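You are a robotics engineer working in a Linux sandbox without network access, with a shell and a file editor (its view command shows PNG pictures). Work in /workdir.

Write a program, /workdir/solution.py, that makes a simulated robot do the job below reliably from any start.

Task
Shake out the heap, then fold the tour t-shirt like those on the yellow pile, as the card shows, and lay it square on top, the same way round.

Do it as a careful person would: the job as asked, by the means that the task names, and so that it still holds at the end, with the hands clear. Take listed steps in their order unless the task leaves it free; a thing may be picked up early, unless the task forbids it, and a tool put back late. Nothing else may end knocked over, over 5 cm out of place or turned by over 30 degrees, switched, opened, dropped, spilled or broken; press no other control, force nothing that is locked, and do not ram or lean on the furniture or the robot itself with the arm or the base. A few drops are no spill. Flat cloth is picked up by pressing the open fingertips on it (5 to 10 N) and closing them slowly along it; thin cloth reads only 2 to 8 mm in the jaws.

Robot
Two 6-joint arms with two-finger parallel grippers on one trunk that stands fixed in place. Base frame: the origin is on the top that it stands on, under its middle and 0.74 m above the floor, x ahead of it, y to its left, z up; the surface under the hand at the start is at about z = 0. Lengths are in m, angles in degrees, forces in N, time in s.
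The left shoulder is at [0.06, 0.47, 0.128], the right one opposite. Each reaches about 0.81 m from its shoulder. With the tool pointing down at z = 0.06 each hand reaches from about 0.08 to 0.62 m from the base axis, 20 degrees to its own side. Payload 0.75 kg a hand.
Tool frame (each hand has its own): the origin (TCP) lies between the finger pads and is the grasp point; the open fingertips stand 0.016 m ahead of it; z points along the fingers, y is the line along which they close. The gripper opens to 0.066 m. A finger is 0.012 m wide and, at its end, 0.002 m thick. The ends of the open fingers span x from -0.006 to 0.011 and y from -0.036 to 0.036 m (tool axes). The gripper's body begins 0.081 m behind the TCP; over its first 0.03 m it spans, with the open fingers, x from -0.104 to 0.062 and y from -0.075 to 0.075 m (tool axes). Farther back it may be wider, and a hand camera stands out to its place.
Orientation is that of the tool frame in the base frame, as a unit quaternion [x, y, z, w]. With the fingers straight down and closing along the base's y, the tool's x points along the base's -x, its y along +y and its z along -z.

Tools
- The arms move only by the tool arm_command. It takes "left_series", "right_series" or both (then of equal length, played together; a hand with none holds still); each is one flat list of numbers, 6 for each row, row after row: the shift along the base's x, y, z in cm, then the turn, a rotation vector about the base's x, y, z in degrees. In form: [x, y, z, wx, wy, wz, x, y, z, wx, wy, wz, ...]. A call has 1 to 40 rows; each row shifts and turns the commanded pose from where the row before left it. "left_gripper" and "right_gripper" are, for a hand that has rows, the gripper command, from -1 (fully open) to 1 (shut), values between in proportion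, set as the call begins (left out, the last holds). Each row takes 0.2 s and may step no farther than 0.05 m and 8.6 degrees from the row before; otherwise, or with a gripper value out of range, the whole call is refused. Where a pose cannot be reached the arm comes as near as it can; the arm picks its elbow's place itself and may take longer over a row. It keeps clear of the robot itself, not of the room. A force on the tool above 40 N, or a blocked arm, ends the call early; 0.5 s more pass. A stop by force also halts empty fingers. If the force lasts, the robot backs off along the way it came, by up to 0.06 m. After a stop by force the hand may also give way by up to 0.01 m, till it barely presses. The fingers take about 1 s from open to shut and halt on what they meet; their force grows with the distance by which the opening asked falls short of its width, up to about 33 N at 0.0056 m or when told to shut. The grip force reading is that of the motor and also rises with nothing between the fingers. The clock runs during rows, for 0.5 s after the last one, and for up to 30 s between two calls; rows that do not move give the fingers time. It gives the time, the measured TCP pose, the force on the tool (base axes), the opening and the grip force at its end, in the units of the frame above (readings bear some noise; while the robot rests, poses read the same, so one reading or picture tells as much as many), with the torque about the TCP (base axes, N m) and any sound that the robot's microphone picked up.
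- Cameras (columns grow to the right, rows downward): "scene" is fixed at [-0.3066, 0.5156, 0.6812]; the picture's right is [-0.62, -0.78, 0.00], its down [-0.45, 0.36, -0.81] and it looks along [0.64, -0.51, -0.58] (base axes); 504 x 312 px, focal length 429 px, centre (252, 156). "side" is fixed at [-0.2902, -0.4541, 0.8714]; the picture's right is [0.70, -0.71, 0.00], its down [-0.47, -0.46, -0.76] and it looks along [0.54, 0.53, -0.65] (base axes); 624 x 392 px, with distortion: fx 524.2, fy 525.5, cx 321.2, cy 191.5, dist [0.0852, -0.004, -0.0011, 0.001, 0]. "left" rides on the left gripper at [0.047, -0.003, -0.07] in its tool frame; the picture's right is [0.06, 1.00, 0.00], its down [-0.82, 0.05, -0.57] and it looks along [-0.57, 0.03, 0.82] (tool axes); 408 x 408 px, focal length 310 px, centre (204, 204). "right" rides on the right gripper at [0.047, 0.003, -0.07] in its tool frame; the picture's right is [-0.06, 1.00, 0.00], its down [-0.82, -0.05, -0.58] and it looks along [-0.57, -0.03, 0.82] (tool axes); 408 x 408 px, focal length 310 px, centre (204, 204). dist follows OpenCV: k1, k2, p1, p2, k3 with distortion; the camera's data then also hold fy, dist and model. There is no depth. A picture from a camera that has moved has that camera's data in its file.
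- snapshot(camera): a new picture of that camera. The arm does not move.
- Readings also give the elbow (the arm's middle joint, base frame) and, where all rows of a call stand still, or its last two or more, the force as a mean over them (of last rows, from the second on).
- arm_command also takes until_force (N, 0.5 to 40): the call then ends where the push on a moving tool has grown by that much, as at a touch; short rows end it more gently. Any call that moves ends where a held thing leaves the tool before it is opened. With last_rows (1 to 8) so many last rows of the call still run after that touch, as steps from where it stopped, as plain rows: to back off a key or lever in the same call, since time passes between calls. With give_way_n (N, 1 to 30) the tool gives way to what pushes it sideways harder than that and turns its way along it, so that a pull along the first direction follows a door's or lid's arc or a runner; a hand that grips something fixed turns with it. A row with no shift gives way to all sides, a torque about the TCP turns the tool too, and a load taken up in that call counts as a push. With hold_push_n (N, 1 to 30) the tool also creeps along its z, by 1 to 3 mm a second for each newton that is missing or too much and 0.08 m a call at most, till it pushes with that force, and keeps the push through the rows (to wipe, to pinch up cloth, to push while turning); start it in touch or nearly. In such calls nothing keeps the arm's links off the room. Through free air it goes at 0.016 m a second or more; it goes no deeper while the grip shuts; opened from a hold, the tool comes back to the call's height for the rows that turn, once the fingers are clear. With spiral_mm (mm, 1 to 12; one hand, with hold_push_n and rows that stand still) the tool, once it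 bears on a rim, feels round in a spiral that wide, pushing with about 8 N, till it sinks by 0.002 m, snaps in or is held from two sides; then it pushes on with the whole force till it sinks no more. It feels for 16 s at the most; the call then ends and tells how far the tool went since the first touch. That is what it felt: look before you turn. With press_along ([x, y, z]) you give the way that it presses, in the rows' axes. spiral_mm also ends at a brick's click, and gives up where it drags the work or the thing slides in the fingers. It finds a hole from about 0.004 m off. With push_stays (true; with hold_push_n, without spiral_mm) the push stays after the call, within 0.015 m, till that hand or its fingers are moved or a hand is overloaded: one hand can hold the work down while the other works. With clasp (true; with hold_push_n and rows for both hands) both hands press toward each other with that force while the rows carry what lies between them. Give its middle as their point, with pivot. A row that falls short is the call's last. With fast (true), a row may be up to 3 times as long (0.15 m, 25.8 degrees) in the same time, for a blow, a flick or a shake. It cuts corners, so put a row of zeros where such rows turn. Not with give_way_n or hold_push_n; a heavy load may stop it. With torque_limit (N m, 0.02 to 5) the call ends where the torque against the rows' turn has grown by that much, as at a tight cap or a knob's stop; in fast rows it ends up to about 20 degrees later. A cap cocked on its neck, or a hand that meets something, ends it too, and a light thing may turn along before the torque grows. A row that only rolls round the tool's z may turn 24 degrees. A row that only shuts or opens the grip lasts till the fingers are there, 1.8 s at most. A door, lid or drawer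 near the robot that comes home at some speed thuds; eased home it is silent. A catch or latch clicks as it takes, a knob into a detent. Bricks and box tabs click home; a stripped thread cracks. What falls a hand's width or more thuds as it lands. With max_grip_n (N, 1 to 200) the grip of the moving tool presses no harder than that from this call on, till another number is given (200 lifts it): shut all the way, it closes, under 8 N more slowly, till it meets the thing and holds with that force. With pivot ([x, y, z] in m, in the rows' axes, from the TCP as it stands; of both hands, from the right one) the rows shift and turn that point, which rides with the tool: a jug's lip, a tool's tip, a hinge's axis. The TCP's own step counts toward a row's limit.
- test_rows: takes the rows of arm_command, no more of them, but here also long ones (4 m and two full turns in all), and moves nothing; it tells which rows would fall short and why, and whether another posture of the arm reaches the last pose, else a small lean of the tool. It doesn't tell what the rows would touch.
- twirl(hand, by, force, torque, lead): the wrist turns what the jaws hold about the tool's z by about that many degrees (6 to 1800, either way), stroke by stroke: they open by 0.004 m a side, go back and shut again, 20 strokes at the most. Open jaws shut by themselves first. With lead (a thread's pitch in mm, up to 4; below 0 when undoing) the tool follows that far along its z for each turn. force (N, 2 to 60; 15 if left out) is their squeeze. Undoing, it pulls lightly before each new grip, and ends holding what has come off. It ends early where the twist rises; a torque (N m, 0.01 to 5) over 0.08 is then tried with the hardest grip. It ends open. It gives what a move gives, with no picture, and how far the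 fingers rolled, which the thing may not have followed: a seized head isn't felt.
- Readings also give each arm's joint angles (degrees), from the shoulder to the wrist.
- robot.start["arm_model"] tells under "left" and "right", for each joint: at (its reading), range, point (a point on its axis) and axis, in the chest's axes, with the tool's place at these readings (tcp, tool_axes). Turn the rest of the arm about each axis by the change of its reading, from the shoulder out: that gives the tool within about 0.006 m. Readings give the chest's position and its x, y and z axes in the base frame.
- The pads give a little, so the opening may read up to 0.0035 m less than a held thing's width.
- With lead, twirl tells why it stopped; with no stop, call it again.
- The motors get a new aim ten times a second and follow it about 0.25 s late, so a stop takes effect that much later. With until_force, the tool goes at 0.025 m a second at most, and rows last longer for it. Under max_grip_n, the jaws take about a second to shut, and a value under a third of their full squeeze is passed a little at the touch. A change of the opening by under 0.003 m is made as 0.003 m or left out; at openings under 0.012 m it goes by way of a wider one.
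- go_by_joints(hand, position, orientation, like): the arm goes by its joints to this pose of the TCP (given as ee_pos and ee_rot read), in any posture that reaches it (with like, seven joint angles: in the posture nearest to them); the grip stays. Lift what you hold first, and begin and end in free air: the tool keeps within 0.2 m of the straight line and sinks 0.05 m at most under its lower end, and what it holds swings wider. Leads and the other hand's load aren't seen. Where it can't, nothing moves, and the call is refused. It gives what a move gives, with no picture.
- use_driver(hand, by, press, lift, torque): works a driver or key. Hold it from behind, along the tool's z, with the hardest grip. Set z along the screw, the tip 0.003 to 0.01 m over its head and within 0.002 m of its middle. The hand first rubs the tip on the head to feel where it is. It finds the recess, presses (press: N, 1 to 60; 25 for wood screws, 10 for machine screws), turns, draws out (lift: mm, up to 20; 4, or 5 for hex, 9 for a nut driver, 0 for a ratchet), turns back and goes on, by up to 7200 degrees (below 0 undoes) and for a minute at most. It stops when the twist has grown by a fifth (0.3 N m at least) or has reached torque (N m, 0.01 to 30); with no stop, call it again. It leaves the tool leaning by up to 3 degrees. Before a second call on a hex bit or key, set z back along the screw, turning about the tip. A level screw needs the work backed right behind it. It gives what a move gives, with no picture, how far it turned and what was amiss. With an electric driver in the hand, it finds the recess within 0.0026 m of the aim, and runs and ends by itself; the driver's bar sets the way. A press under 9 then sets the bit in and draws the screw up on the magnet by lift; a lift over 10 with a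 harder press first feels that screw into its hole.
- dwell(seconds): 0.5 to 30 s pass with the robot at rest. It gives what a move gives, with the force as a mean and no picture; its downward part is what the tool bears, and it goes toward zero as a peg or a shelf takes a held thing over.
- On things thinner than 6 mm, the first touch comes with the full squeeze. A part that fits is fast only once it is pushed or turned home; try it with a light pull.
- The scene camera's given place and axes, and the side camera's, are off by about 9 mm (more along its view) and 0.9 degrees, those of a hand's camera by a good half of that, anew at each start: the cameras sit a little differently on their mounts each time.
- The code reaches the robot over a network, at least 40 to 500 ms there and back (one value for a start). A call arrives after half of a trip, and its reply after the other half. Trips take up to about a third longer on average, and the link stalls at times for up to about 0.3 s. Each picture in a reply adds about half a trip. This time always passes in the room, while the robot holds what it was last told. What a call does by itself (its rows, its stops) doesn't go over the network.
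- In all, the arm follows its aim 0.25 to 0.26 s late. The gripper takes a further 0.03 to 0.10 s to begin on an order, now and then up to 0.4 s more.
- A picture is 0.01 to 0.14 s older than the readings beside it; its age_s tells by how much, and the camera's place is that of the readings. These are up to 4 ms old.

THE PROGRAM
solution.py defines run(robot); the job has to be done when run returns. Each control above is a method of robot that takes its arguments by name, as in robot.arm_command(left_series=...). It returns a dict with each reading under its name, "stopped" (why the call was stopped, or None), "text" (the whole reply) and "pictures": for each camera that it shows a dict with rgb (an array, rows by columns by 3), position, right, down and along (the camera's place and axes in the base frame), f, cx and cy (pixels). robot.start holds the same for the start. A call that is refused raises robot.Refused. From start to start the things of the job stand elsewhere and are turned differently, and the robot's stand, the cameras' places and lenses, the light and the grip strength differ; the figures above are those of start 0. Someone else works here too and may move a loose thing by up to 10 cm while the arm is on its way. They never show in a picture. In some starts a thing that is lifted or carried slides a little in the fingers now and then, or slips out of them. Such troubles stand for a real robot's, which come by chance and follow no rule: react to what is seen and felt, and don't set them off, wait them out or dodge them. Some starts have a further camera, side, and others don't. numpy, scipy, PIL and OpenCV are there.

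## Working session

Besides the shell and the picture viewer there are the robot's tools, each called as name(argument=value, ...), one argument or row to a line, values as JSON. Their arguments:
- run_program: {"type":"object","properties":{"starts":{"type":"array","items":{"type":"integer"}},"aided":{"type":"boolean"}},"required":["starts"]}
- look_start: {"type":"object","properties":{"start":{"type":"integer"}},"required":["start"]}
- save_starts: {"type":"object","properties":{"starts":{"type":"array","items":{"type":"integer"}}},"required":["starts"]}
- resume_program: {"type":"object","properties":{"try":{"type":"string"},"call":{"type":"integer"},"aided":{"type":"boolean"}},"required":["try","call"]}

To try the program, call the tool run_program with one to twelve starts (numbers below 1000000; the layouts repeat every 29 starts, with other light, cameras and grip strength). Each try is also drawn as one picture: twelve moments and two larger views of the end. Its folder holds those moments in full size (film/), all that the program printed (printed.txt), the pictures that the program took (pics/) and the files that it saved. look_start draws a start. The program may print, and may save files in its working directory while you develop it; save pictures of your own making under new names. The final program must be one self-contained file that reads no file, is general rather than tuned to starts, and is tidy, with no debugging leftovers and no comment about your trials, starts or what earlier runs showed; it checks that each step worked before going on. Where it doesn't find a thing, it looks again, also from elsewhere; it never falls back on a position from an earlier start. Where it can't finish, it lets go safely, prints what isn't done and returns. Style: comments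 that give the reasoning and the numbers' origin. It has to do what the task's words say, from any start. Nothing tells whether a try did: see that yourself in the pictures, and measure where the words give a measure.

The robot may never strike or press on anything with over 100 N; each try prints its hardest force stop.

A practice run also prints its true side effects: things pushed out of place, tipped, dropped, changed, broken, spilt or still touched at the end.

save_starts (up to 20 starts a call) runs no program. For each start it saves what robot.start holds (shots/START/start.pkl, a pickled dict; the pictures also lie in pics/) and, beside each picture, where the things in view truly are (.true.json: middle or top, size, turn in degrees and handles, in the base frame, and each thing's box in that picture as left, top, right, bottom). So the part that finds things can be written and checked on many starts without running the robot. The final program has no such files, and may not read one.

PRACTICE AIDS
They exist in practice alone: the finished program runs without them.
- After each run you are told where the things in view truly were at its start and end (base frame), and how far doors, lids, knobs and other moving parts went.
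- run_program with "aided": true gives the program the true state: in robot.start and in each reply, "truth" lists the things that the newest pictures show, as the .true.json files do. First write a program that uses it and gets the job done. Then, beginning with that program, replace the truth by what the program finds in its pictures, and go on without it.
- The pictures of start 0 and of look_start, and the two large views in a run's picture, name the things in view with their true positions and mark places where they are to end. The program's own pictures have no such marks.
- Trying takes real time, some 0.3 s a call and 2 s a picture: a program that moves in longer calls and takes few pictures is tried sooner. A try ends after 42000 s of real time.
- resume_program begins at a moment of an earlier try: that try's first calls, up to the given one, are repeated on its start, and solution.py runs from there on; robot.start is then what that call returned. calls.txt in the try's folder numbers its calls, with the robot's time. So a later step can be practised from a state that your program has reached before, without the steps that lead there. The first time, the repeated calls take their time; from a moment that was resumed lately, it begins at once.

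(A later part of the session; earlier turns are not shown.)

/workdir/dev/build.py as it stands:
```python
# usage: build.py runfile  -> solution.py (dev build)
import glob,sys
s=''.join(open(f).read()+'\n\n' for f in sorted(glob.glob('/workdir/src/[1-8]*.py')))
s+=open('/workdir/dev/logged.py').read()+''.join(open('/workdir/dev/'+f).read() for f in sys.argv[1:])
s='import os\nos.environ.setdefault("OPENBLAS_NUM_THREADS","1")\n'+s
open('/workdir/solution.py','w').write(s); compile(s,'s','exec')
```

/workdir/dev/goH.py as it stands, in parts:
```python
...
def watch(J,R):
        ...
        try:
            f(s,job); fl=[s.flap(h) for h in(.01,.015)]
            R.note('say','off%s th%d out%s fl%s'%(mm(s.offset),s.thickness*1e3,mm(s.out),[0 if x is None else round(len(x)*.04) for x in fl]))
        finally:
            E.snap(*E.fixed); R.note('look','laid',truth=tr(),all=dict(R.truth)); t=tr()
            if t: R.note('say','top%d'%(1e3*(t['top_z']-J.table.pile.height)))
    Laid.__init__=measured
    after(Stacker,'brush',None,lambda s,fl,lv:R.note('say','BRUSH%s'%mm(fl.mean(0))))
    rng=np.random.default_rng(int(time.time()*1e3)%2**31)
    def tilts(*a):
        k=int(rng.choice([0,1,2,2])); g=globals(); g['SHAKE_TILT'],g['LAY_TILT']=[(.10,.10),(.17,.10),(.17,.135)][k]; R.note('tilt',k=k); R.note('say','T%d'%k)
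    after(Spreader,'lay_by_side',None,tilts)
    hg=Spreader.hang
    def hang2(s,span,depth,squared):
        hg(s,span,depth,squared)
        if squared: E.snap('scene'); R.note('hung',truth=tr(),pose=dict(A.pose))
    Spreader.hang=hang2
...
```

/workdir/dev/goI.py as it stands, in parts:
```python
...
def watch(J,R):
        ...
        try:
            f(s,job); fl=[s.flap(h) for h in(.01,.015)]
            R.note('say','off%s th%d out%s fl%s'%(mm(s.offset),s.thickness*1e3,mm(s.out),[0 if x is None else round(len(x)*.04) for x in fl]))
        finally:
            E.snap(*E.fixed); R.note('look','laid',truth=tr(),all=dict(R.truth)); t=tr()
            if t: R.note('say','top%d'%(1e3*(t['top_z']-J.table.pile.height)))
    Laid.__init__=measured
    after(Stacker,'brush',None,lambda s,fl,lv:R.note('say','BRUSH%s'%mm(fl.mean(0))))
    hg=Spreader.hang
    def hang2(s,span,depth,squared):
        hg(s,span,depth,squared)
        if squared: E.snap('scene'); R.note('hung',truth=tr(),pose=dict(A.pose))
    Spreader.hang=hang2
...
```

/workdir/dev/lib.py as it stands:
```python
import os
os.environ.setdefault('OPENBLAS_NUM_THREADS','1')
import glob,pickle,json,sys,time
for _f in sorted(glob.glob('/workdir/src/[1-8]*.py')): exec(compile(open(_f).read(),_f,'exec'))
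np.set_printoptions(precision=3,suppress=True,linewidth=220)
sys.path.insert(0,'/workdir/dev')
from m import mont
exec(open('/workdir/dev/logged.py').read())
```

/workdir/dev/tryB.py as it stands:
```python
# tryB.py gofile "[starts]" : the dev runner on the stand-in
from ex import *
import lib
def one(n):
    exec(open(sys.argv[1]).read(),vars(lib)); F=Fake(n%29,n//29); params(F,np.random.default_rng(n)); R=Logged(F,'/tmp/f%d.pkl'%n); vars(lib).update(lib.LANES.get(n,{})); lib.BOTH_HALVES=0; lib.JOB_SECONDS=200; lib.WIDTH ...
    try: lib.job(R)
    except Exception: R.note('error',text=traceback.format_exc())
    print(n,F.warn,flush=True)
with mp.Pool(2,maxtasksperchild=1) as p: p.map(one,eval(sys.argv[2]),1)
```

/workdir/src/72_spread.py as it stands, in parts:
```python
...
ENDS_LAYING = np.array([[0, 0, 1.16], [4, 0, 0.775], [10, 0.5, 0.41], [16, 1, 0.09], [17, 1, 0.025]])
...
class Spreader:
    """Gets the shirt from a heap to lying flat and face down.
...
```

```bash
cd /workdir/dev; python3 - <<'E'
s=open('goH.py').read()
a=s.index("    rng=np.random.default_rng"); b=s.index("    hg=Spreader.hang")
s=s[:a]+s[b:]
s=s.replace('265*60','250*60')
open('goI.py','w').write(s)
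E
time timeout 560 python3 tryB.py goI.py "[0,3,5,9]" 2>&1 | tail -30; python3 rl.py f "[0,3,5,9]" | cut -c1-900
```

```text
3 {'overstretch': (0.024, 411.3)}
0 {'overstretch': (0.02, 606.9)}
9 {'overstretch': (0.02, 155.3)}
5 {'overstretch': (0.051, 341.6)}
== 0 wall 3 min sim 618: cal(999,0.00) L[ 0.22] m0.19 22:P[l2.0] 229 37:P[l2.0] 445 51:P[l2.0] 473 66:P[l2.0] 449 78:P[r2.0] ENDS L[keep 0.42] B0/0 L[ 0.42] 100:P[l2.0] 459 114:P[l2.0] 465 129:P[l2.0] 482 141:P[r2.0] ENDS L[keep 0.57] B41/-91 L[ 0.57] 163:P[l2.0] 501 175:P[r2.0] ENDS L[keep 0.61] A172/-43 193:P[l2.0] L[ 0.91] m0.70 side 214:P[l2.0 r2.0] L[ 0.90] m0.69r2.3 side 236:P[l2.0 r2.0] L[ 0.88] m0.63 side 256:P[l2.0 r2.0] L[ 0.86] m0.68r2.9 side 278:P[l2.0 r2.0] L[ 0.90] m0.57^r2.2 side 299:P[l2.0 r2.0] L[ 0.91] m0.70^r2.0 side 320:P[l2.0 r2.0] L[ 0.92] m0.85r2.4 side 341:P[l2.0 r2.0] L[ 0.88] m0.72r2.6 side 363:P[l2.0 r2.0] L[ 0.88] m0.83^ side 384:P[l2.0 r2.0] L[ 0.92] m0.82r2.4 sleeve 405:P[l2.0] 501 418:P[r2.0] ENDS L[keep 0.61] A148/-43 436:P[l2.0] L[ 0.83] m0.63^ side 457:P[l2.0 r2.0] L[ 0.91] m0.82^r2.6 side 478:P[l2.0 r2.0] L[ 0.87] m0.73r2.8 side 499:P[l2.0 r2.0] L[ 0.85
== 3 wall 3 min sim 601: cal(999,0.00) L[ 0.15] m0.15 22:P[l2.0] 269 36:P[l2.0] 486 50:P[l2.0] 508 63:P[r2.0] ENDS L[keep 0.47] A188/-77 80:P[l2.0] L[ 0.86] m0.89 side 102:P[l2.0 r2.0] L[ 0.91] m0.98r2.4 side 122:P[l2.0 r2.0] L[ 0.83] m0.87^ side 144:P[l2.0 r2.0] L[ 0.82] m0.76^ side 165:P[l2.0 r2.0] L[ 0.88] m0.92r2.6 side 186:P[l2.0 r2.0] L[ 0.85] m0.82 side 207:P[l2.0 r2.0] L[ 0.85] m0.89^r2.9 side 228:P[l2.0 r2.0] L[ 0.82] m0.82^ side 249:P[l2.0 r2.0] L[ 0.86] m0.86r2.9 side 271:P[l2.0 r2.0] L[ 0.85] m0.81 sleeve 292:P[l2.0] 507 305:P[r2.0] ENDS L[keep 0.64] A223/-43 323:P[l2.0] L[ 0.88] m0.90 side 344:P[l2.0 r2.0] L[ 0.89] m0.83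 side 365:P[l2.0 r2.0] L[ 0.80] m0.80^ side 386:P[l2.0 r2.0] L[ 0.81] m0.82^ side 407:P[l2.0 r2.0] L[ 0.92] m0.80r2.5 side 428:P[l2.0 r2.0] L[ 0.90] m0.85r2.2 side 449:P[l2.0 r2.0] L[ 0.90] m0.75r2.5 side 470:P[l2.0 r2.0] L[ 0.90] m0.79r2.5 side 491:P[l2.0 r2
== 5 wall 4 min sim 622: cal(999,0.00) L[ 0.17] m0.20 22:P[l2.0] 334 37:P[l2.0] 527 50:P[r2.0] ENDS L[keep 0.63] A206/-62 67:P[l2.0] L[ 0.97] m1.49r1.3 side 88:P[l2.0 r2.0] L[ 0.99] m1.51r1.0 m1.51r1.0 108:P[l2.0 r2.0] L[side- 0.67] m0.97 m0.97 123:P[l2.0 r2.0] L[side1 0.38] O463[136, 141, 148] 138:P[l2.0 r2.0] c[17, -21] L[hem 0.20] O236[159, 157, 154] pile1 162:P[l2.0 r2.0] off[8, 10] th22 out[2, -5, -4, 25] fl[0, 0] L[laid 0.23] top44 DONE pile0 back 187:P[l2.0] 156 204:P[l2.0] 229 218:P[l2.0] 523 231:P[r0.0] T(a pinch came up empty) pile1 L[ 0.48] m0.59 tip 245:P[l2.0] 487 257:P[r2.0] ENDS L[keep 0.32] B0/0 L[ 0.32] 279:P[l2.0] 451 293:P[l2.0] 465 308:P[l2.0] 494 320:P[r2.0] ENDS L[keep 0.61] A154/-53 338:P[l2.0] L[ 0.88] m0.84^ side 359:P[l2.0 r2.0] L[ 0.90] m0.95^ side 379:P[l2.0 r2.0] L[ 0.95] m1.24r2.7 side 399:P[l2.0 r2.0] L[ 0.90] m1.18 side 419:P[l2.0 r2.0] L[ 0.93] m1.16^r2.5
== 9 wall 3 min sim 610: cal(999,0.00) L[ 0.17] m0.20 22:P[l2.0] 292 37:P[l2.0] 526 50:P[r2.0] ENDS L[keep 0.65] A209/-47 67:P[l2.0] L[ 0.95] m1.12^r1.6 side 88:P[l2.0 r2.0] L[ 0.94] m0.90r1.9 side 110:P[l2.0 r2.0] L[ 0.94] m1.00r1.7 side 130:P[l2.0 r2.0] L[ 0.94] m1.11^r1.7 side 151:P[l2.0 r2.0] L[ 0.95] m0.90r1.9 side 172:P[l2.0 r2.0] L[ 0.96] m0.90r1.7 side 194:P[l2.0 r2.0] L[ 0.96] m0.90r1.7 side 215:P[l2.0 r2.0] L[ 0.96] m0.90r1.7 side 236:P[l2.0 r2.0] L[ 0.96] m1.21^r1.4 side 256:P[l2.0 r2.0] L[ 0.96] m0.88r1.8 sleeve 278:P[l2.0] 489 291:P[r2.0] ENDS L[keep 0.38] B41/-63 L[ 0.39] 312:P[l2.0] 483 325:P[r2.0] ENDS L[keep 0.58] B35/-69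 L[ 0.59] 347:P[l2.0] 504 359:P[r2.0] ENDS L[keep 0.58] B71/-29 L[ 0.58] 381:P[l2.0] 511 393:P[r2.0] ENDS L[keep 0.58] B54/-122 L[ 0.58] 416:P[l2.0] 516 428:P[r2.0] ENDS L[keep 0.60] A176/-57 446:P[l2.0] L[ 0.97] m1.31^r1.2 side 468:P[l2.0 r2.0] L[ 0.97]
real	6m15.673s
user	11m53.743s
sys	0m1.229s
```

```bash
cd /workdir/dev; grep -n "def params" -A14 ex.py; cat hz.py | head -60; cat > goI0.py <<'E'
exec(open('goI.py').read())
SIDE_LAYING=ENDS_LAYING
E
sed -e 's/lib.JOB_SECONDS=200/lib.JOB_SECONDS=100/; s#/tmp/f%d#/tmp/g%d#' tryB.py > tryB2.py
time timeout 560 python3 tryB2.py goI0.py "[0,3]" 2>&1 | tail -30; python3 rl.py g "[0,3]" | cut -c1-900
```

```text
35:def params(F,rng):
36-    F.c.PR.np[:5]=9.81*rng.uniform(.012,.018)**3,rng.uniform(.35,.7),rng.uniform(.35,.8),np.exp(rng.uniform(np.log(.4),np.log(5))),rng.uniform(.015,.06)
37-OUT={'H':-45,'S':13}
38-def key(lie,kind,side,inset):
39-    uv=(HEM if kind=='H' else SLEEVE)-toward(OUT[kind])*inset; d=toward(OUT[kind])*[side,1]
40-    return lie.place(uv*[side,1]),heading(lie.axes@d)
41-def es(fn,x0,sig,gens,pop,reps,tag):
42-    """fn((x,seed)) -> cost"""
43-    rng=np.random.default_rng(1); x=np.array(x0,float); s=np.array(sig,float); s0=s.copy()
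44-    with mp.Pool(2) as p:
45-        for g in range(gens):
46-            Z=rng.normal(size=(pop//2,len(x))); Z=np.vstack([Z,-Z,0*Z[:1]]); X=x+Z*s
47-            C=np.reshape(p.map(fn,[(y,g*reps+r) for y in X for r in range(reps)],reps),(len(X),reps)).mean(1); k=np.argsort(C)[:pop//3]; w=np.log(len(k)+.5)-np.log(np.arange(1,len(k)+1)); w/=w.sum()
48-            x=x+(w@Z[k])*s; s=np.maximum(s*np.sqrt(.8+.2*(w@Z[k]**2)),.25*s0)
49-            print(g,'mean %.3f med %.3f best %.3f'%(C[-1],np.median(C),C.min()),x.round(3).tolist(),flush=True)
"""fast harness: side lays of the stand-in cloth by point pins"""
from lib import *
from cloth import Cloth,quick,PAT
GL=np.array([[0,1.16],[0,1.065],[0,.97],[0,.87],[0,.775],[.083,.715],[.167,.655],[.25,.59],[.333,.53],[.417,.47],[.5,.41],[.583,.355],[.667,.305],[.75,.25],[.833,.195],[.917,.145],[1,.09],[1,.025]])
def pair(c,way,span,z,tilt=0):
    h=np.sqrt(span**2-tilt**2)*toward(way)/2; return np.array([at(c+h,z+tilt/2),at(c-h,z-tilt/2)])
def legs(a,b,speed=.45,rows=None):
    rows=rows or max(1,int(np.ceil(length(b-a).max()/(speed*.2)))); return list(np.linspace(a,b,rows+1)[1:])
class H:
    def __init__(s,seed=0,**kw):
        s.rng=np.random.default_rng(seed); s.c=Cloth(**kw); s.lie=Lie((.31,-.065),90); s.film=None
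        ob=[(np.zeros(3),UP,.025),(np.zeros(3),UP*.001,.05),(at(SHOULDER['left'],-.02),at(SHOULDER['left'],.03),.085)]
        for i,(a,b,r) in enumerate(ob): s.c.OB.np[i]=[*a,*(b-a),r,1/((b-a)@(b-a))]
        s.c.NC.np[2]=len(ob); s.c.BOX.np[:7]=[.12,-.21,1,0,.10,.09,.028]
    def flat(s): s.c.NC.np[1]=0; s.c.flat(s.lie.origin,s.lie.way,-1); s.c.run(20)
    def ends(s): return np.array([s.lie.place(CORNER[h]-CORNER_GRIP*OUTWARD[h]) for h in HANDS])
    def mask(s):
        m=np.zeros(MAP_SHAPE,np.uint8)
        for t in np.round(map_cell(s.c.x[s.c.T][...,:2].astype(float))*8).astype(np.int32): cv2.fillConvexPoly(m,t,1,shift=3)
        return m>0
    def grab(s,pts,tops):
        c=s.c; s.pins=[]
        for p,top in zip(pts,tops):
            tri,W=[],[]
            for d in((0,.004),(0,-.004),(.003,0)):
                t,w,k=c.cast(at(p+d,.3),at(p+d,-.01)); o=np.argsort(k)[:1 if top else 9]; tri+=list(t[o]); W+=list(w[o])
            if not tri: return False
            tri,W=np.array(tri),np.array(W); x=(c.x[c.T[tri]]*W[...,None]).sum(1); s.pins.append((tri,W,x-x.mean(0),x.mean(0)))
        s.pos=np.array([p[3] for p in s.pins]); s.hist=[s.pos]*8; s.cmd=s.pos; s.way0=heading(s.pos[0,:2]-s.pos[1,:2]); s.old=None; return True
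    def pinpos(s):
        R=rz(heading(s.pos[0,:2]-s.pos[1,:2])-s.way0); o=[]
        for p,x in zip(s.pins,s.pos): q=x+p[2]@R.T-UP*.01*min(x[2]/.1,1); q[:,2]=np.maximum(q[:,2],.003); o.append(q)
        return np.vstack(o)
    def step(s,aim):
        c=s.c; old=s.pinpos(); s.hist=s.hist[1:]+[aim]; s.pos=s.pos+(s.hist[0]-s.pos)*.18
        c.pins(np.concatenate([p[0] for p in s.pins]),np.vstack([p[1] for p in s.pins]),old,s.pinpos(),5); c.run(5)
    def play(s,rows,idle=.65):
        for r in rows:
            for j in range(10): s.step(s.cmd+(r-s.cmd)*(j+1)/10)
            s.cmd=r
            if s.film is not None: s.film.append(s.pic())
        for _ in range(int(idle/.02)): s.step(s.cmd)
    def pic(s): return np.vstack([quick(s.c,centre=(.28,.17,0),sc=300,size=200),quick(s.c,np.array([[1.,0,0],[0,0,-1],[0,1,0]]),(.28,.1,.28),300,200)])
    def free(s):
        s.c.NC.np[1]=0
        for _ in range(40): v=s.c.V.np; v*=np.minimum(1,.12/(length(v)+1e-9))[:,None]; s.c.run(1)
        s.c.run(80)
    def hang(s,span,depth=.439,tilt=0,high=(.32,.11)):
        high=np.array(high); a=s.cmd+UP*.07; line=a[0,:2]-a[1,:2]; rows=legs(s.cmd,a,.24)
        b=pair((high+a[:,:2].mean(0))/2,88+wrap(heading(line)-88)/3,min(span,length(line)),.6*depth); rows+=legs(a,b)
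        c=pair(high,88,span,min(1.14*depth,.55-tilt/2),tilt); rows+=legs(b,c)+[c-UP*.1,c]*2+[c]*3; s.play(rows)
    def layG(s,span,depth=.439):
        e=s.ends(); first=np.array([.04,.12,104]); last=np.r_[e.mean(0),heading(e[0]-e[1])]; rows=[]
        for made,h in GL:
            x,y,way=first+(last-first)*(made,made,min(made*(2.5-1.5*made),1)); rows.append(pair(np.array([x,y]),way,span,h*depth,.075*min(h,1)))
        s.play(legs(s.cmd,rows[0],rows=5)+rows[1:])
    def span(s,slack=.03): e=s.ends(); return min(length(s.pos[0]-s.pos[1])+slack,length(e[0]-e[1])+.006)
    def judge(s):
        c=s.c; x=c.x.astype(float); flat=c.uv.copy(); best=None
        for sg in(1,-1):
3 {'overstretch': (0.026, 147.9)}
0 {'overstretch': (0.034, 302.9)}
== 0 wall 2 min sim 313: cal(999,0.00) L[ 0.22] m0.19 22:P[l2.0] 229 37:P[l2.0] 445 51:P[l2.0] 473 66:P[l2.0] 449 78:P[r2.0] ENDS L[keep 0.42] B0/0 L[ 0.42] 100:P[l2.0] 459 114:P[l2.0] 465 129:P[l2.0] 482 141:P[r2.0] ENDS L[keep 0.57] B41/-91 L[ 0.57] 163:P[l2.0] 501 175:P[r2.0] ENDS L[keep 0.61] A172/-43 193:P[l2.0] L[ 0.90] m0.66 side 214:P[l2.0 r2.0] L[ 0.84] m0.71 side 236:P[l2.0 r2.0] L[ 0.91] m0.90^ side 256:P[l2.0 r2.0] L[ 0.92] m0.79r2.0 side 278:P[l2.0 r2.0] L[ 0.89] m0.70r2.5 side 299:P[l2.0 r2.0] L[ 0.87] m0.56 END the time that was set for the job is up
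== 3 wall 2 min sim 337: cal(999,0.00) L[ 0.15] m0.15 22:P[l2.0] 269 36:P[l2.0] 486 50:P[l2.0] 508 63:P[r2.0] ENDS L[keep 0.47] A188/-77 80:P[l2.0] L[ 0.87] m0.88 side 102:P[l2.0 r2.0] L[ 0.90] m0.93r2.6 side 122:P[l2.0 r2.0] L[ 0.84] m0.89^ side 144:P[l2.0 r2.0] L[ 0.86] m0.96^ side 164:P[l2.0 r2.0] L[ 0.88] m0.91r2.7 side 186:P[l2.0 r2.0] L[ 0.88] m0.91r2.7 side 206:P[l2.0 r2.0] L[ 0.84] m0.80^ side 228:P[l2.0 r2.0] L[ 0.86] m0.90^r2.8 side 248:P[l2.0 r2.0] L[ 0.82] m0.86 side 270:P[l2.0 r2.0] L[ 0.82] m0.87 sleeve 292:P[l2.0] 500 304:P[r2.0] ENDS L[keep 0.67] A204/-49 323:P[l2.0] L[ 0.88] m0.89 END the time that was set for the job is up
real	1m49.043s
user	3m33.123s
sys	0m0.647s
```

```bash
cd /workdir/dev; rm -rf ../src_I; cp -r ../src ../src_I; sed -i 's/250\*60/245*60/' goI.py; python3 build.py goI.py; grep -c . ../solution.py; grep -n "R.until=" ../solution.py; python3 -c "
import importlib.util as u; s=u.spec_from_file_location('s','/workdir/solution.py'); m=u.module_from_spec(s); s.loader.exec_module(m); print('ok')"
```

```text
1746
2114:    R=Logged(robot); R.until=time.time()+245*60; V=LANES.get(int(os.getcwd().split('start')[-1].split('_')[0]),{}); globals().update(V); R.note('variant',V=V)
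ok
```

```bash
cd /workdir/dev; sed -i 's/245\*60/232*60/' goI.py; python3 build.py goI.py; grep -n "R.until=" ../solution.py | cut -c1-70
```

```text
2114:    R=Logged(robot); R.until=time.time()+232*60; V=LANES.get(int(
```

run_program(
  starts=[152,155,158,160,161,162,164,165,169,170,171,172],
  aided=true,
)

```text
start 152: the program ran to its end; ended at 491 s after 231 calls; force stops 0; side effects: tour tee is still touched; picture: runs/026_start152/film.png
truly, at the start (base frame, m): tour t-shirt middle [0.186, 0.163, 0.036], its own corners (two of the hem, then the upper outer ends) [[0.259, 0.159, 0.003], [0.174, 0.142, 0.02], [0.17, 0.264, 0.001], [0.24, 0.086, 0.001]], the middle of its top edge [0.093, 0.211, 0.003], 17% lying open; orange patch plug middle [0.328, -0.489, 0.007], turned 11.0 degrees; orange patch plug middle [0.292, -0.489, 0.007], turned 172.0 degrees; red patch plug middle [0.253, -0.489, 0.007], turned 8.0 degrees; orange patch lead middle [0.31, -0.6, 0.003]; red patch plug middle [0.217, -0.489, 0.007], turned 155.0 degrees; red patch lead middle [0.235, -0.6, 0.003]; folded tour t-shirt middle [0.119, -0.227, 0.031], turned -97.0 degrees; folded tour t-shirt middle [0.113, -0.232, 0.01], turned -100.0 degrees; folding card middle [0.599, -0.092, 0.133], turned -100.0 degrees
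truly, at the end (base frame, m): tour t-shirt middle [0.359, 0.334, 0.016], its own corners (two of the hem, then the upper outer ends) [[0.363, 0.456, 0.048], [0.274, 0.27, 0.002], [0.321, 0.091, 0.006], [0.324, 0.413, 0.006]], the middle of its top edge [0.439, 0.205, 0.003], 31% lying open; folded tour t-shirt middle [0.119, -0.227, 0.031], turned -97.0 degrees; folding card middle [0.599, -0.092, 0.133], turned -100.0 degrees; folded tour t-shirt middle [0.113, -0.232, 0.01], turned -100.0 degrees; orange patch plug middle [0.328, -0.489, 0.007], turned 11.0 degrees; orange patch plug middle [0.292, -0.489, 0.007], turned 172.0 degrees

start 155: the program ran to its end; ended at 445 s after 263 calls; force stops 0; side effects: tour tee is still touched; picture: runs/026_start155/film.png
truly, at the start (base frame, m): tour t-shirt middle [0.186, 0.113, 0.036], its own corners (two of the hem, then the upper outer ends) [[0.259, 0.109, 0.003], [0.174, 0.092, 0.02], [0.17, 0.214, 0.001], [0.24, 0.036, 0.001]], the middle of its top edge [0.093, 0.161, 0.003], 17% lying open; orange patch plug middle [0.328, -0.539, 0.007], turned 11.0 degrees; orange patch plug middle [0.292, -0.539, 0.007], turned 172.0 degrees; red patch plug middle [0.253, -0.539, 0.007], turned 8.0 degrees; red patch plug middle [0.217, -0.539, 0.007], turned 155.0 degrees; orange patch lead middle [0.31, -0.65, 0.003]; red patch lead middle [0.235, -0.65, 0.003]; folded tour t-shirt middle [0.182, -0.192, 0.031], turned -106.0 degrees; folded tour t-shirt middle [0.175, -0.196, 0.01], turned -109.0 degrees
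truly, at the end (base frame, m): tour t-shirt middle [0.33, 0.165, 0.009], its own corners (two of the hem, then the upper outer ends) [[0.356, -0.048, 0.012], [0.324, -0.077, 0.018], [0.36, 0.283, 0.023], [0.27, 0.303, 0.031]], the middle of its top edge [0.322, 0.375, 0.002], 46% lying open; folded tour t-shirt middle [0.185, -0.192, 0.031], turned -107.0 degrees; folded tour t-shirt middle [0.177, -0.196, 0.01], turned -109.0 degrees; folding card middle [0.613, -0.032, 0.133], turned -94.0 degrees

start 158: the program ran to its end; ended at 417 s after 216 calls; force stops 0; side effects: tour tee is still touched; picture: runs/026_start158/film.png
truly, at the start (base frame, m): tour t-shirt middle [0.203, 0.101, 0.035], its own corners (two of the hem, then the upper outer ends) [[0.228, 0.041, 0.001], [0.181, 0.092, 0.001], [0.215, 0.207, 0.002], [0.243, 0.125, 0.001]], the middle of its top edge [0.224, 0.116, 0.078], 17% lying open; orange patch plug middle [0.328, -0.539, 0.007], turned 11.0 degrees; orange patch plug middle [0.292, -0.539, 0.007], turned 172.0 degrees; red patch plug middle [0.253, -0.539, 0.007], turned 8.0 degrees; red patch plug middle [0.217, -0.539, 0.007], turned 155.0 degrees; orange patch lead middle [0.31, -0.65, 0.003]; red patch lead middle [0.235, -0.65, 0.003]; folded tour t-shirt middle [0.185, -0.198, 0.031], turned -100.0 degrees; folded tour t-shirt middle [0.179, -0.203, 0.01], turned -102.0 degrees
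truly, at the end (base frame, m): tour t-shirt middle [0.321, 0.22, 0.008], its own corners (two of the hem, then the upper outer ends) [[0.238, 0.17, 0.004], [0.406, -0.043, 0.001], [0.116, 0.109, 0.009], [0.482, 0.463, 0.008]], the middle of its top edge [0.224, 0.37, 0.003], 62% lying open; folding card middle [0.602, -0.067, 0.133], turned -95.0 degrees; folded tour t-shirt middle [0.186, -0.199, 0.031], turned -100.0 degrees; folded tour t-shirt middle [0.179, -0.203, 0.01], turned -102.0 degrees

start 160: the program ran to its end; ended at 438 s after 230 calls; force stops 0; side effects: tour tee is still touched; picture: runs/026_start160/film.png
truly, at the start (base frame, m): tour t-shirt middle [0.186, 0.163, 0.036], its own corners (two of the hem, then the upper outer ends) [[0.259, 0.159, 0.003], [0.174, 0.142, 0.02], [0.17, 0.264, 0.001], [0.24, 0.086, 0.001]], the middle of its top edge [0.093, 0.211, 0.003], 17% lying open; orange patch plug middle [0.328, -0.489, 0.007], turned 11.0 degrees; orange patch plug middle [0.292, -0.489, 0.007], turned 172.0 degrees; red patch plug middle [0.253, -0.489, 0.007], turned 8.0 degrees; orange patch lead middle [0.31, -0.6, 0.003]; red patch plug middle [0.217, -0.489, 0.007], turned 155.0 degrees; red patch lead middle [0.235, -0.6, 0.003]; folded tour t-shirt middle [0.117, -0.196, 0.031], turned -74.0 degrees; folded tour t-shirt middle [0.113, -0.204, 0.01], turned -76.0 degrees
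truly, at the end (base frame, m): tour t-shirt middle [0.341, 0.315, 0.012], its own corners (two of the hem, then the upper outer ends) [[0.353, 0.037, 0.01], [0.275, 0.101, 0.006], [0.29, 0.38, 0.01], [0.379, 0.291, 0.001]], the middle of its top edge [0.364, 0.527, 0.002], 37% lying open; folded tour t-shirt middle [0.114, -0.204, 0.031], turned -74.0 degrees; folded tour t-shirt middle [0.112, -0.207, 0.01], turned -77.0 degrees; folding card middle [0.634, -0.079, 0.133], turned -90.0 degrees

start 161: the program ran to its end; ended at 454 s after 270 calls; force stops 0; side effects: tour tee is still touched; picture: runs/026_start161/film.png
truly, at the start (base frame, m): tour t-shirt middle [0.186, 0.113, 0.036], its own corners (two of the hem, then the upper outer ends) [[0.259, 0.109, 0.003], [0.174, 0.092, 0.02], [0.17, 0.214, 0.001], [0.24, 0.036, 0.001]], the middle of its top edge [0.093, 0.161, 0.003], 17% lying open; orange patch plug middle [0.328, -0.539, 0.007], turned 11.0 degrees; orange patch plug middle [0.292, -0.539, 0.007], turned 172.0 degrees; red patch plug middle [0.253, -0.539, 0.007], turned 8.0 degrees; red patch plug middle [0.217, -0.539, 0.007], turned 155.0 degrees; orange patch lead middle [0.31, -0.65, 0.003]; red patch lead middle [0.235, -0.65, 0.003]; folded tour t-shirt middle [0.104, -0.204, 0.031], turned -86.0 degrees; folded tour t-shirt middle [0.099, -0.21, 0.01], turned -88.0 degrees
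truly, at the end (base frame, m): tour t-shirt middle [0.322, 0.125, 0.275], its own corners (two of the hem, then the upper outer ends) [[0.311, -0.074, 0.503], [0.366, -0.091, 0.171], [0.334, 0.178, 0.002], [0.325, 0.309, 0.493]], the middle of its top edge [0.303, 0.324, 0.218], 9% lying open

start 162: the program ran to its end; ended at 415 s after 226 calls; force stops 0; side effects: tour tee is still touched; picture: runs/026_start162/film.png
truly, at the start (base frame, m): tour t-shirt middle [0.194, 0.127, 0.036], its own corners (two of the hem, then the upper outer ends) [[0.121, 0.131, 0.003], [0.206, 0.148, 0.02], [0.21, 0.026, 0.001], [0.14, 0.204, 0.001]], the middle of its top edge [0.287, 0.079, 0.003], 17% lying open; orange patch plug middle [0.328, -0.539, 0.007], turned 11.0 degrees; orange patch plug middle [0.292, -0.539, 0.007], turned 172.0 degrees; red patch plug middle [0.253, -0.539, 0.007], turned 8.0 degrees; red patch plug middle [0.217, -0.539, 0.007], turned 155.0 degrees; orange patch lead middle [0.31, -0.65, 0.003]; red patch lead middle [0.235, -0.65, 0.003]; folded tour t-shirt middle [0.148, -0.211, 0.031], turned -77.0 degrees; folded tour t-shirt middle [0.144, -0.218, 0.01], turned -80.0 degrees; folding card middle [0.612, -0.097, 0.133], turned -95.0 degrees
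truly, at the end (base frame, m): tour t-shirt middle [0.391, 0.123, 0.013], its own corners (two of the hem, then the upper outer ends) [[0.384, 0.342, 0.002], [0.357, 0.292, 0.004], [0.349, 0.041, 0.001], [0.272, 0.071, 0.007]], the middle of its top edge [0.405, -0.037, 0.005], 39% lying open; folding card middle [0.612, -0.097, 0.133], turned -95.0 degrees; folded tour t-shirt middle [0.148, -0.211, 0.031], turned -77.0 degrees; folded tour t-shirt middle [0.144, -0.218, 0.01], turned -80.0 degrees

start 164: the program ran to its end; ended at 411 s after 243 calls; force stops 0; side effects: tour tee is still touched; picture: runs/026_start164/film.png
truly, at the start (base frame, m): tour t-shirt middle [0.203, 0.101, 0.035], its own corners (two of the hem, then the upper outer ends) [[0.228, 0.041, 0.001], [0.181, 0.092, 0.001], [0.215, 0.207, 0.002], [0.243, 0.125, 0.001]], the middle of its top edge [0.224, 0.116, 0.078], 17% lying open; orange patch plug middle [0.328, -0.539, 0.007], turned 11.0 degrees; orange patch plug middle [0.292, -0.539, 0.007], turned 172.0 degrees; red patch plug middle [0.253, -0.539, 0.007], turned 8.0 degrees; red patch plug middle [0.217, -0.539, 0.007], turned 155.0 degrees; orange patch lead middle [0.31, -0.65, 0.003]; red patch lead middle [0.235, -0.65, 0.003]; folded tour t-shirt middle [0.168, -0.209, 0.031], turned -84.0 degrees; folded tour t-shirt middle [0.164, -0.216, 0.01], turned -87.0 degrees; folding card middle [0.614, -0.157, 0.133], turned -95.0 degrees
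truly, at the end (base frame, m): tour t-shirt middle [0.32, 0.098, 0.3], its own corners (two of the hem, then the upper outer ends) [[0.293, -0.055, 0.489], [0.299, -0.076, 0.187], [0.301, 0.131, 0.015], [0.32, 0.301, 0.489]], the middle of its top edge [0.309, 0.251, 0.217], 11% lying open

start 165: the program ran to its end; ended at 434 s after 239 calls; force stops 0; side effects: tour tee is still touched; picture: runs/026_start165/film.png
truly, at the start (base frame, m): tour t-shirt middle [0.177, 0.189, 0.035], its own corners (two of the hem, then the upper outer ends) [[0.152, 0.249, 0.001], [0.199, 0.198, 0.001], [0.165, 0.083, 0.002], [0.137, 0.165, 0.001]], the middle of its top edge [0.156, 0.174, 0.078], 17% lying open; orange patch plug middle [0.328, -0.489, 0.007], turned 11.0 degrees; orange patch plug middle [0.292, -0.489, 0.007], turned 172.0 degrees; red patch plug middle [0.253, -0.489, 0.007], turned 8.0 degrees; orange patch lead middle [0.31, -0.6, 0.003]; red patch plug middle [0.217, -0.489, 0.007], turned 155.0 degrees; red patch lead middle [0.235, -0.6, 0.003]; folded tour t-shirt middle [0.13, -0.251, 0.031], turned -90.0 degrees; folded tour t-shirt middle [0.124, -0.257, 0.01], turned -92.0 degrees
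truly, at the end (base frame, m): tour t-shirt middle [0.274, 0.174, 0.005], its own corners (two of the hem, then the upper outer ends) [[0.483, -0.001, 0.006], [0.237, -0.074, 0.002], [-0.023, 0.217, 0.001], [0.49, 0.347, 0.005]], the middle of its top edge [0.216, 0.372, 0.002], 87% lying open; folding card middle [0.599, 0.057, 0.133], turned -79.0 degrees; folded tour t-shirt middle [0.13, -0.251, 0.031], turned -90.0 degrees; folded tour t-shirt middle [0.124, -0.257, 0.01], turned -92.0 degrees

start 169: the program ran to its end; ended at 437 s after 240 calls; force stops 0; side effects: tour tee is still touched; picture: runs/026_start169/film.png
truly, at the start (base frame, m): tour t-shirt middle [0.203, 0.151, 0.035], its own corners (two of the hem, then the upper outer ends) [[0.228, 0.091, 0.001], [0.181, 0.142, 0.001], [0.215, 0.257, 0.002], [0.243, 0.175, 0.001]], the middle of its top edge [0.224, 0.166, 0.078], 17% lying open; orange patch plug middle [0.328, -0.489, 0.007], turned 11.0 degrees; orange patch plug middle [0.292, -0.489, 0.007], turned 172.0 degrees; red patch plug middle [0.253, -0.489, 0.007], turned 8.0 degrees; orange patch lead middle [0.31, -0.6, 0.003]; red patch plug middle [0.217, -0.489, 0.007], turned 155.0 degrees; red patch lead middle [0.235, -0.6, 0.003]; folded tour t-shirt middle [0.155, -0.215, 0.031], turned -74.0 degrees; folded tour t-shirt middle [0.151, -0.222, 0.01], turned -76.0 degrees
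truly, at the end (base frame, m): tour t-shirt middle [0.321, 0.204, 0.005], its own corners (two of the hem, then the upper outer ends) [[0.492, -0.012, 0.014], [0.314, -0.044, 0.02], [0.305, 0.338, 0.015], [0.533, 0.356, 0.011]], the middle of its top edge [0.253, 0.412, 0.003], 73% lying open; folded tour t-shirt middle [0.155, -0.215, 0.031], turned -74.0 degrees; folded tour t-shirt middle [0.151, -0.222, 0.01], turned -76.0 degrees; folding card middle [0.644, 0.054, 0.133], turned -90.0 degrees

start 170: the program ran to its end; ended at 468 s after 239 calls; force stops 0; side effects: tour tee is still touched; picture: runs/026_start170/film.png
truly, at the start (base frame, m): tour t-shirt middle [0.177, 0.139, 0.035], its own corners (two of the hem, then the upper outer ends) [[0.152, 0.199, 0.001], [0.199, 0.148, 0.001], [0.165, 0.033, 0.002], [0.137, 0.115, 0.001]], the middle of its top edge [0.156, 0.124, 0.078], 17% lying open; orange patch plug middle [0.292, -0.539, 0.007], turned 172.0 degrees; orange patch plug middle [0.328, -0.539, 0.007], turned 11.0 degrees; red patch plug middle [0.253, -0.539, 0.007], turned 8.0 degrees; red patch plug middle [0.217, -0.539, 0.007], turned 155.0 degrees; orange patch lead middle [0.31, -0.65, 0.003]; red patch lead middle [0.235, -0.65, 0.003]; folded tour t-shirt middle [0.186, -0.244, 0.031], turned -66.0 degrees; folded tour t-shirt middle [0.183, -0.251, 0.01], turned -69.0 degrees
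truly, at the end (base frame, m): tour t-shirt middle [0.366, 0.348, 0.013], its own corners (two of the hem, then the upper outer ends) [[0.442, 0.195, 0.031], [0.343, 0.106, 0.006], [0.329, 0.193, 0.017], [0.45, 0.501, 0.012]], the middle of its top edge [0.305, 0.456, 0.004], 43% lying open; folded tour t-shirt middle [0.186, -0.245, 0.031], turned -67.0 degrees; folded tour t-shirt middle [0.186, -0.252, 0.01], turned -68.0 degrees; folding card middle [0.608, -0.03, 0.133], turned -82.0 degrees

start 171: the program ran to its end; ended at 512 s after 261 calls; force stops 0; side effects: tour tee is still touched; picture: runs/026_start171/film.png
truly, at the start (base frame, m): tour t-shirt middle [0.194, 0.177, 0.036], its own corners (two of the hem, then the upper outer ends) [[0.121, 0.181, 0.003], [0.206, 0.198, 0.02], [0.21, 0.076, 0.001], [0.14, 0.254, 0.001]], the middle of its top edge [0.287, 0.129, 0.003], 17% lying open; orange patch plug middle [0.328, -0.489, 0.007], turned 11.0 degrees; orange patch plug middle [0.292, -0.489, 0.007], turned 172.0 degrees; red patch plug middle [0.253, -0.489, 0.007], turned 8.0 degrees; orange patch lead middle [0.31, -0.6, 0.003]; red patch plug middle [0.217, -0.489, 0.007], turned 155.0 degrees; red patch lead middle [0.235, -0.6, 0.003]; folded tour t-shirt middle [0.177, -0.241, 0.031], turned -81.0 degrees; folded tour t-shirt middle [0.172, -0.248, 0.01], turned -84.0 degrees
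truly, at the end (base frame, m): tour t-shirt middle [0.252, 0.157, 0.008], its own corners (two of the hem, then the upper outer ends) [[0.419, -0.062, 0.031], [0.107, -0.091, 0.002], [-0.002, 0.24, 0.002], [0.478, 0.28, 0.007]], the middle of its top edge [0.233, 0.3, 0.002], 82% lying open; folding card middle [0.597, -0.015, 0.133], turned -87.0 degrees; folded tour t-shirt middle [0.177, -0.241, 0.031], turned -81.0 degrees; folded tour t-shirt middle [0.172, -0.248, 0.01], turned -84.0 degrees

start 172: the program ran to its end; ended at 400 s after 185 calls; force stops 0; side effects: none; picture: runs/026_start172/film.png
truly, at the start (base frame, m): tour t-shirt middle [0.203, 0.101, 0.035], its own corners (two of the hem, then the upper outer ends) [[0.229, 0.041, 0.001], [0.181, 0.092, 0.001], [0.215, 0.207, 0.002], [0.243, 0.125, 0.001]], the middle of its top edge [0.224, 0.116, 0.078], 17% lying open; folded tour t-shirt middle [0.151, -0.238, 0.031], turned -73.0 degrees; folding card middle [0.594, -0.107, 0.133], turned -99.0 degrees; folded tour t-shirt middle [0.148, -0.245, 0.01], turned -76.0 degrees
truly, at the end (base frame, m): tour t-shirt middle [0.351, 0.332, 0.015], its own corners (two of the hem, then the upper outer ends) [[0.322, 0.083, 0.002], [0.33, 0.146, 0.027], [0.267, 0.446, 0.001], [0.292, 0.261, 0.027]], the middle of its top edge [0.374, 0.525, 0.019], 36% lying open; folded tour t-shirt middle [0.151, -0.238, 0.031], turned -73.0 degrees; folding card middle [0.594, -0.107, 0.133], turned -99.0 degrees; folded tour t-shirt middle [0.148, -0.245, 0.01], turned -76.0 degrees
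```

```bash
cd /workdir/dev; python3 rl.py 026 | sed -e 's/P\[l[0-9.]* r[0-9.]*\]/PP/g; s/P\[l[1-9][0-9.]*\]/Pl/g; s/P\[r[1-9][0-9.]*\]/Pr/g'
```

```text
== 152 wall 234 min sim 491: cal(1490,0.28) L[ 0.17] m0.18 33:Pl 219 48:Pl 486 64:Pl 482 80:Pl 484 93:Pr ENDS L[keep 0.62] A172/-71 119:Pl L[ 0.88] m0.91^ side 145:PP L[ 0.91] m0.92r2.4 side 174:PP L[ 0.92] m1.02r1.7 side 200:PP L[ 0.92] m0.92r1.6 side 226:PP L[ 0.89] m0.75^r1.7 side 252:PP L[ 0.84] m0.85 side 277:PP L[ 0.94] m1.03r2.1 side 302:PP L[ 0.97] m1.15r1.0 m1.15r1.0 331:PP L[side- 0.69] m0.81 m0.81 348:PP L[side1 0.48] O478[169, 187, 193] T(the sides are not folded to the pile's w) pile1 L[ 0.48] m0.40 372:Pl 421 388:Pl 464 404:Pl 473 424:Pl 477 437:Pr ENDS L[keep 0.70] B277/-281 L[ 0.71] 463:Pl 458 484:Pl END wall
== 155 wall 234 min sim 445: cal(1582,0.39) L[ 0.17] m0.19 28:Pl 239 48:Pl 498 60:Pr ENDS L[keep 0.58] A182/-61 80:Pl L[ 0.90] m1.06r2.0 side 108:PP L[ 0.94] m0.98r1.3 side 136:PP L[ 0.96] m1.05r0.6 m1.05r0.6 165:PP L[side- 0.74] m0.58 m0.58 181:PP L[side1 0.48] O475[178, 184, 217] 197:PP c[-11, 1] L[hem 0.27] O254[197, 204, 206] pile1 224:PP off[-10, -10] th37 out[10, 17, -6, -2] fl[7, 0] L[laid 0.25] top57 BRUSH[56, 81] off[-10, -11] th36 out[10, 18, -6, -4] fl[0, 0] L[laid 0.25] top50 DONE pile0 back 268:Pl 343 285:Pl 510 298:Pr ENDS L[keep 0.61] B79/-136 L[ 0.61] 321:Pl 503 334:Pr ENDS L[keep 0.58] A178/-57 353:Pl L[ 0.92] m1.10^r1.2 side 378:PP L[ 0.88] m0.91r1.9 side 402:PP L[ 0.95] m1.04r0.9 m1.04r0.9 426:PP L[side- 0.71] m0.68 m0.68 442:PP END wall
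== 158 wall 233 min sim 416: cal(1462,0.28) L[ 0.17] m0.17 35:Pl 248 51:Pl 500 65:Pr ENDS L[keep 0.31] B0/0 L[ 0.32] 93:Pl 494 107:Pr ENDS L[keep 0.57] A202/-47 129:Pl L[ 0.89] m0.69r1.9 side 165:PP L[ 0.91] m1.02r1.9 side 192:PP L[ 0.96] m1.12^r1.4 side 218:PP L[ 0.95] m1.07r0.7 m1.07r0.7 249:PP L[side- 0.72] m0.67 m0.67 266:PP L[side1 0.49] O471[185, 189, 205] 286:PP c[-18, -10] L[hem 0.27] O246[196, 201, 204] pile1 319:PP off[-6, -19] th36 out[9, 20, -5, -7] fl[0, 0] L[laid 0.25] top50 DONE pile0 back 358:Pl 347 376:Pl 470 393:Pl 512 407:Pr ENDS END wall
== 160 wall 234 min sim 438: cal(1533,0.30) L[ 0.17] m0.18 31:Pl 258 52:Pl 508 66:Pr ENDS L[keep 0.58] A227/-49 87:Pl L[ 0.82] m0.76 side 114:PP L[ 0.89] m0.68 side 140:PP L[ 0.91] m0.76r1.8 side 171:PP L[ 0.89] m0.67 side 196:PP L[ 0.90] m0.69^r2.7 side 222:PP L[ 0.97] m1.01r0.7 m1.01r0.7 253:PP L[side- 0.75] m0.67 m0.67 270:PP L[side1 0.48] O465[174, 180, 209] 288:PP c[12, 3] L[hem 0.27] O246[191, 202, 207] pile1 319:PP off[-6, -10] th35 out[-1, 9, 1, -9] fl[0, 0] L[laid 0.26] top40 DONE pile0 back 351:Pl 182 370:Pl 331 390:Pl 496 403:Pr ENDS L[keep 0.59] B23/-42 L[ 0.59] 430:Pl END wall
== 161 wall 232 min sim 454: cal(1546,0.29) L[ 0.17] m0.18 28:Pl 256 43:Pl 526 56:Pr ENDS L[keep 0.61] A180/-53 75:Pl L[ 0.93] m1.19r1.1 side 99:PP L[ 0.90] m1.03r2.7 side 123:PP L[ 0.96] m1.15r0.8 m1.15r0.8 148:PP L[side- 0.71] m0.73 m0.73 163:PP L[side1 0.50] O475[181, 192, 212] 180:PP c[-1, -15] L[hem 0.28] O255[196, 203, 205] pile1 207:PP off[6, 13] th29 out[3, -11, -2, 4] fl[10, 0] L[laid 0.23] top53 BRUSH[66, 95] off[6, 13] th32 out[1, -6, -1, 13] fl[0, 0] L[laid 0.24] top41 DONE pile0 back 253:Pl 319 270:Pl 537 282:Pr ENDS L[keep 0.74] B55/-193 L[ 0.74] 306:Pl 471 319:Pr ENDS L[keep 0.68] B19/-213 L[ 0.68] 343:Pl 522 355:Pr ENDS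 L[keep 0.65] A214/-53 375:Pl L[ 0.89] m1.03r2.6 side 401:PP L[ 0.93] m1.01r2.3 side 425:PP L[ 0.95] m0.93r2.1 side 450:PP END wall
== 162 wall 232 min sim 414: cal(1681,0.29) L[ 0.17] m0.18 30:Pl 247 46:Pl 509 59:Pr ENDS L[keep 0.58] A206/-67 79:Pl L[ 0.86] m0.87^ side 104:PP L[ 0.95] m1.08r1.1 side 129:PP L[ 0.98] m1.13r0.5 m1.13r0.5 155:PP L[side- 0.74] m0.77 m0.77 171:PP L[side1 0.52] O477[189, 200, 217] 192:PP c[-32, -3] L[hem 0.29] O251[208, 212, 216] pile1 222:PP off[-3, -4] th41 out[7, -5, 13, -4] fl[0, 0] L[laid 0.26] top51 DONE pile0 back 253:Pl 184 276:Pl 331 295:Pl 482 315:Pl 485 328:Pr ENDS L[keep 0.55] B71/-33 L[ 0.55] 355:Pl 447 371:Pl 449 387:Pl 435 401:Pr ENDS END wall
== 164 wall 233 min sim 410: cal(1542,0.28) L[ 0.17] m0.19 28:Pl 239 48:Pl 519 60:Pr ENDS L[keep 0.61] B69/-126 L[ 0.62] 86:Pl 521 98:Pr ENDS L[keep 0.60] A164/-73 118:Pl L[ 0.92] m0.98r1.3 side 147:PP L[ 0.95] m1.24r0.7 m1.24r0.7 177:PP L[side- 0.72] m0.66 m0.66 192:PP L[side1 0.50] O473[181, 190, 211] 210:PP c[-23, -1] L[hem 0.28] O253[198, 203, 208] pile1 242:PP off[-4, -4] th36 out[3, 10, 6, -8] fl[11, 6] L[laid 0.25] top55 BRUSH[55, 80] off[-3, -1] th33 out[3, 10, 6, -1] fl[6, 0] L[laid 0.26] top48 BRUSH[-73, 75] off[-3, -1] th32 out[3, 10, 6, -1] fl[0, 0] L[laid 0.26] top39 DONE pile0 back 299:Pl 237 318:Pl 380 333:Pl 488 346:Pr ENDS L[keep 0.63] B233/-208 L[ 0.63] 372:Pl 495 385:Pr ENDS L[keep 0.62] A200/-53 405:Pl END wall
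== 165 wall 233 min sim 434: cal(1666,0.30) L[ 0.17] m0.19 26:Pl 236 41:Pl 516 53:Pr ENDS L[keep 0.62] B59/-134 L[ 0.62] 77:Pl 531 89:Pr ENDS L[keep 0.56] A148/-57 108:Pl L[ 0.85] m0.75r2.5 side 131:PP L[ 0.89] m0.86r2.3 side 154:PP L[ 0.89] m0.76^r2.6 side 179:PP L[ 0.90] m1.02r1.6 side 203:PP L[ 0.92] m0.98r2.0 side 226:PP L[ 0.90] m1.06^r1.8 side 251:PP L[ 0.89] m0.99r1.5 side 274:PP L[ 0.92] m1.08r2.1 side 297:PP L[ 0.87] m0.78^r2.7 side 320:PP L[ 0.93] m1.04r2.0 sleeve 342:Pl 483 356:Pr ENDS L[keep 0.70] B258/-249 L[ 0.70] 380:Pl 512 392:Pr ENDS L[keep 0.57] A176/-71 410:Pl L[ 0.87] m0.78 side 434:PP END wall
== 169 wall 233 min sim 437: cal(1592,0.34) L[ 0.17] m0.20 30:Pl 231 46:Pl 510 59:Pr ENDS L[keep 0.56] B46/-134 L[ 0.56] 87:Pl 498 100:Pr ENDS L[keep 0.59] A162/-67 121:Pl L[ 0.92] m1.04r1.2 side 146:PP L[ 0.91] m1.11r1.6 side 170:PP L[ 0.96] m1.22r0.6 m1.22r0.6 195:PP L[side- 0.73] m0.78 m0.78 210:PP L[side1 0.50] O477[176, 189, 214] 227:PP c[14, 6] L[hem 0.28] O247[197, 204, 208] pile1 258:PP off[-11, -12] th46 out[3, 2, -6, -8] fl[0, 0] L[laid 0.24] top55 DONE pile0 back 293:Pl 273 310:Pl 404 326:Pl 486 346:Pl 495 360:Pr ENDS L[keep 0.56] A190/-41 380:Pl L[ 0.92] m0.83r2.2 side 409:PP L[ 0.96] m1.10r0.5 m1.10r0.5 434:PP END wall
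== 170 wall 232 min sim 468: cal(1448,0.31) L[ 0.17] m0.19 34:Pl 212 52:Pl 514 66:Pr ENDS L[keep 0.37] B0/0 L[ 0.37] 93:Pl 492 106:Pr ENDS L[keep 0.60] A212/-53 128:Pl L[ 0.86] m0.79 side 154:PP L[ 0.84] m0.78 side 180:PP L[ 0.90] m1.05 side 207:PP L[ 0.78] m0.77 side 233:PP L[ 0.79] m0.77^ side 261:PP L[ 0.93] m1.15r1.3 side 286:PP L[ 0.97] m1.17r0.8 m1.17r0.8 316:PP L[side- 0.73] m0.76 m0.76 339:PP L[side1 0.49] O476[174, 190, 207] 358:PP c[-6, -1] L[hem 0.28] O250[190, 201, 209] pile1 391:PP off[9, 3] th36 out[2, 8, -5, 4] fl[0, 0] L[laid 0.26] top50 DONE pile0 back 426:Pl 246 444:Pl 485 460:Pl END wall
== 171 wall 234 min sim 512: cal(1523,0.27) L[ 0.17] m0.17 25:Pl 245 40:Pl 524 52:Pr ENDS L[keep 0.56] A202/-66 72:Pl L[ 0.82] m0.80^ side 95:PP L[ 0.83] m0.71^ side 123:PP L[ 0.86] m0.72r2.8 side 146:PP L[ 0.87] m0.83r2.0 side 169:PP L[ 0.87] m0.74^r2.8 side 193:PP L[ 0.92] m1.01^r2.3 side 216:PP L[ 0.78] m0.58 side 239:PP L[ 0.90] m0.92r2.4 side 263:PP L[ 0.86] m0.85^ side 291:PP L[ 0.84] m0.77 sleeve 314:Pl 497 327:Pr ENDS L[keep 0.65] A204/-71 346:Pl L[ 0.88] m0.75^r1.8 side 374:PP L[ 0.92] m1.05r1.2 side 402:PP L[ 0.92] m0.97r2.2 side 430:PP L[ 0.94] m0.91r2.2 side 454:PP L[ 0.96] m1.03r1.9 side 477:PP L[ 0.76] m0.50^ side 502:PP END wall
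== 172 wall 234 min sim 400: cal(1428,0.28) L[ 0.17] m0.16 38:Pl 281 59:Pl 529 74:Pr ENDS L[keep 0.54] B73/-124 L[ 0.54] 103:Pl 461 119:Pl 464 135:Pl 462 150:P[r0.0] L[ 0.41] m0.33 164:Pl 222 186:Pl 455 203:Pl 512 218:Pr ENDS L[keep 0.55] B73/-50 L[ 0.55] 248:Pl 498 263:Pr ENDS L[keep 0.52] B57/-55 L[ 0.52] 290:Pl 457 307:Pl 455 324:Pl 450 339:Pr ENDS L[keep 0.46] B55/-39 L[ 0.46] 369:Pl 461 385:Pl 461 400:Pl END wall
```

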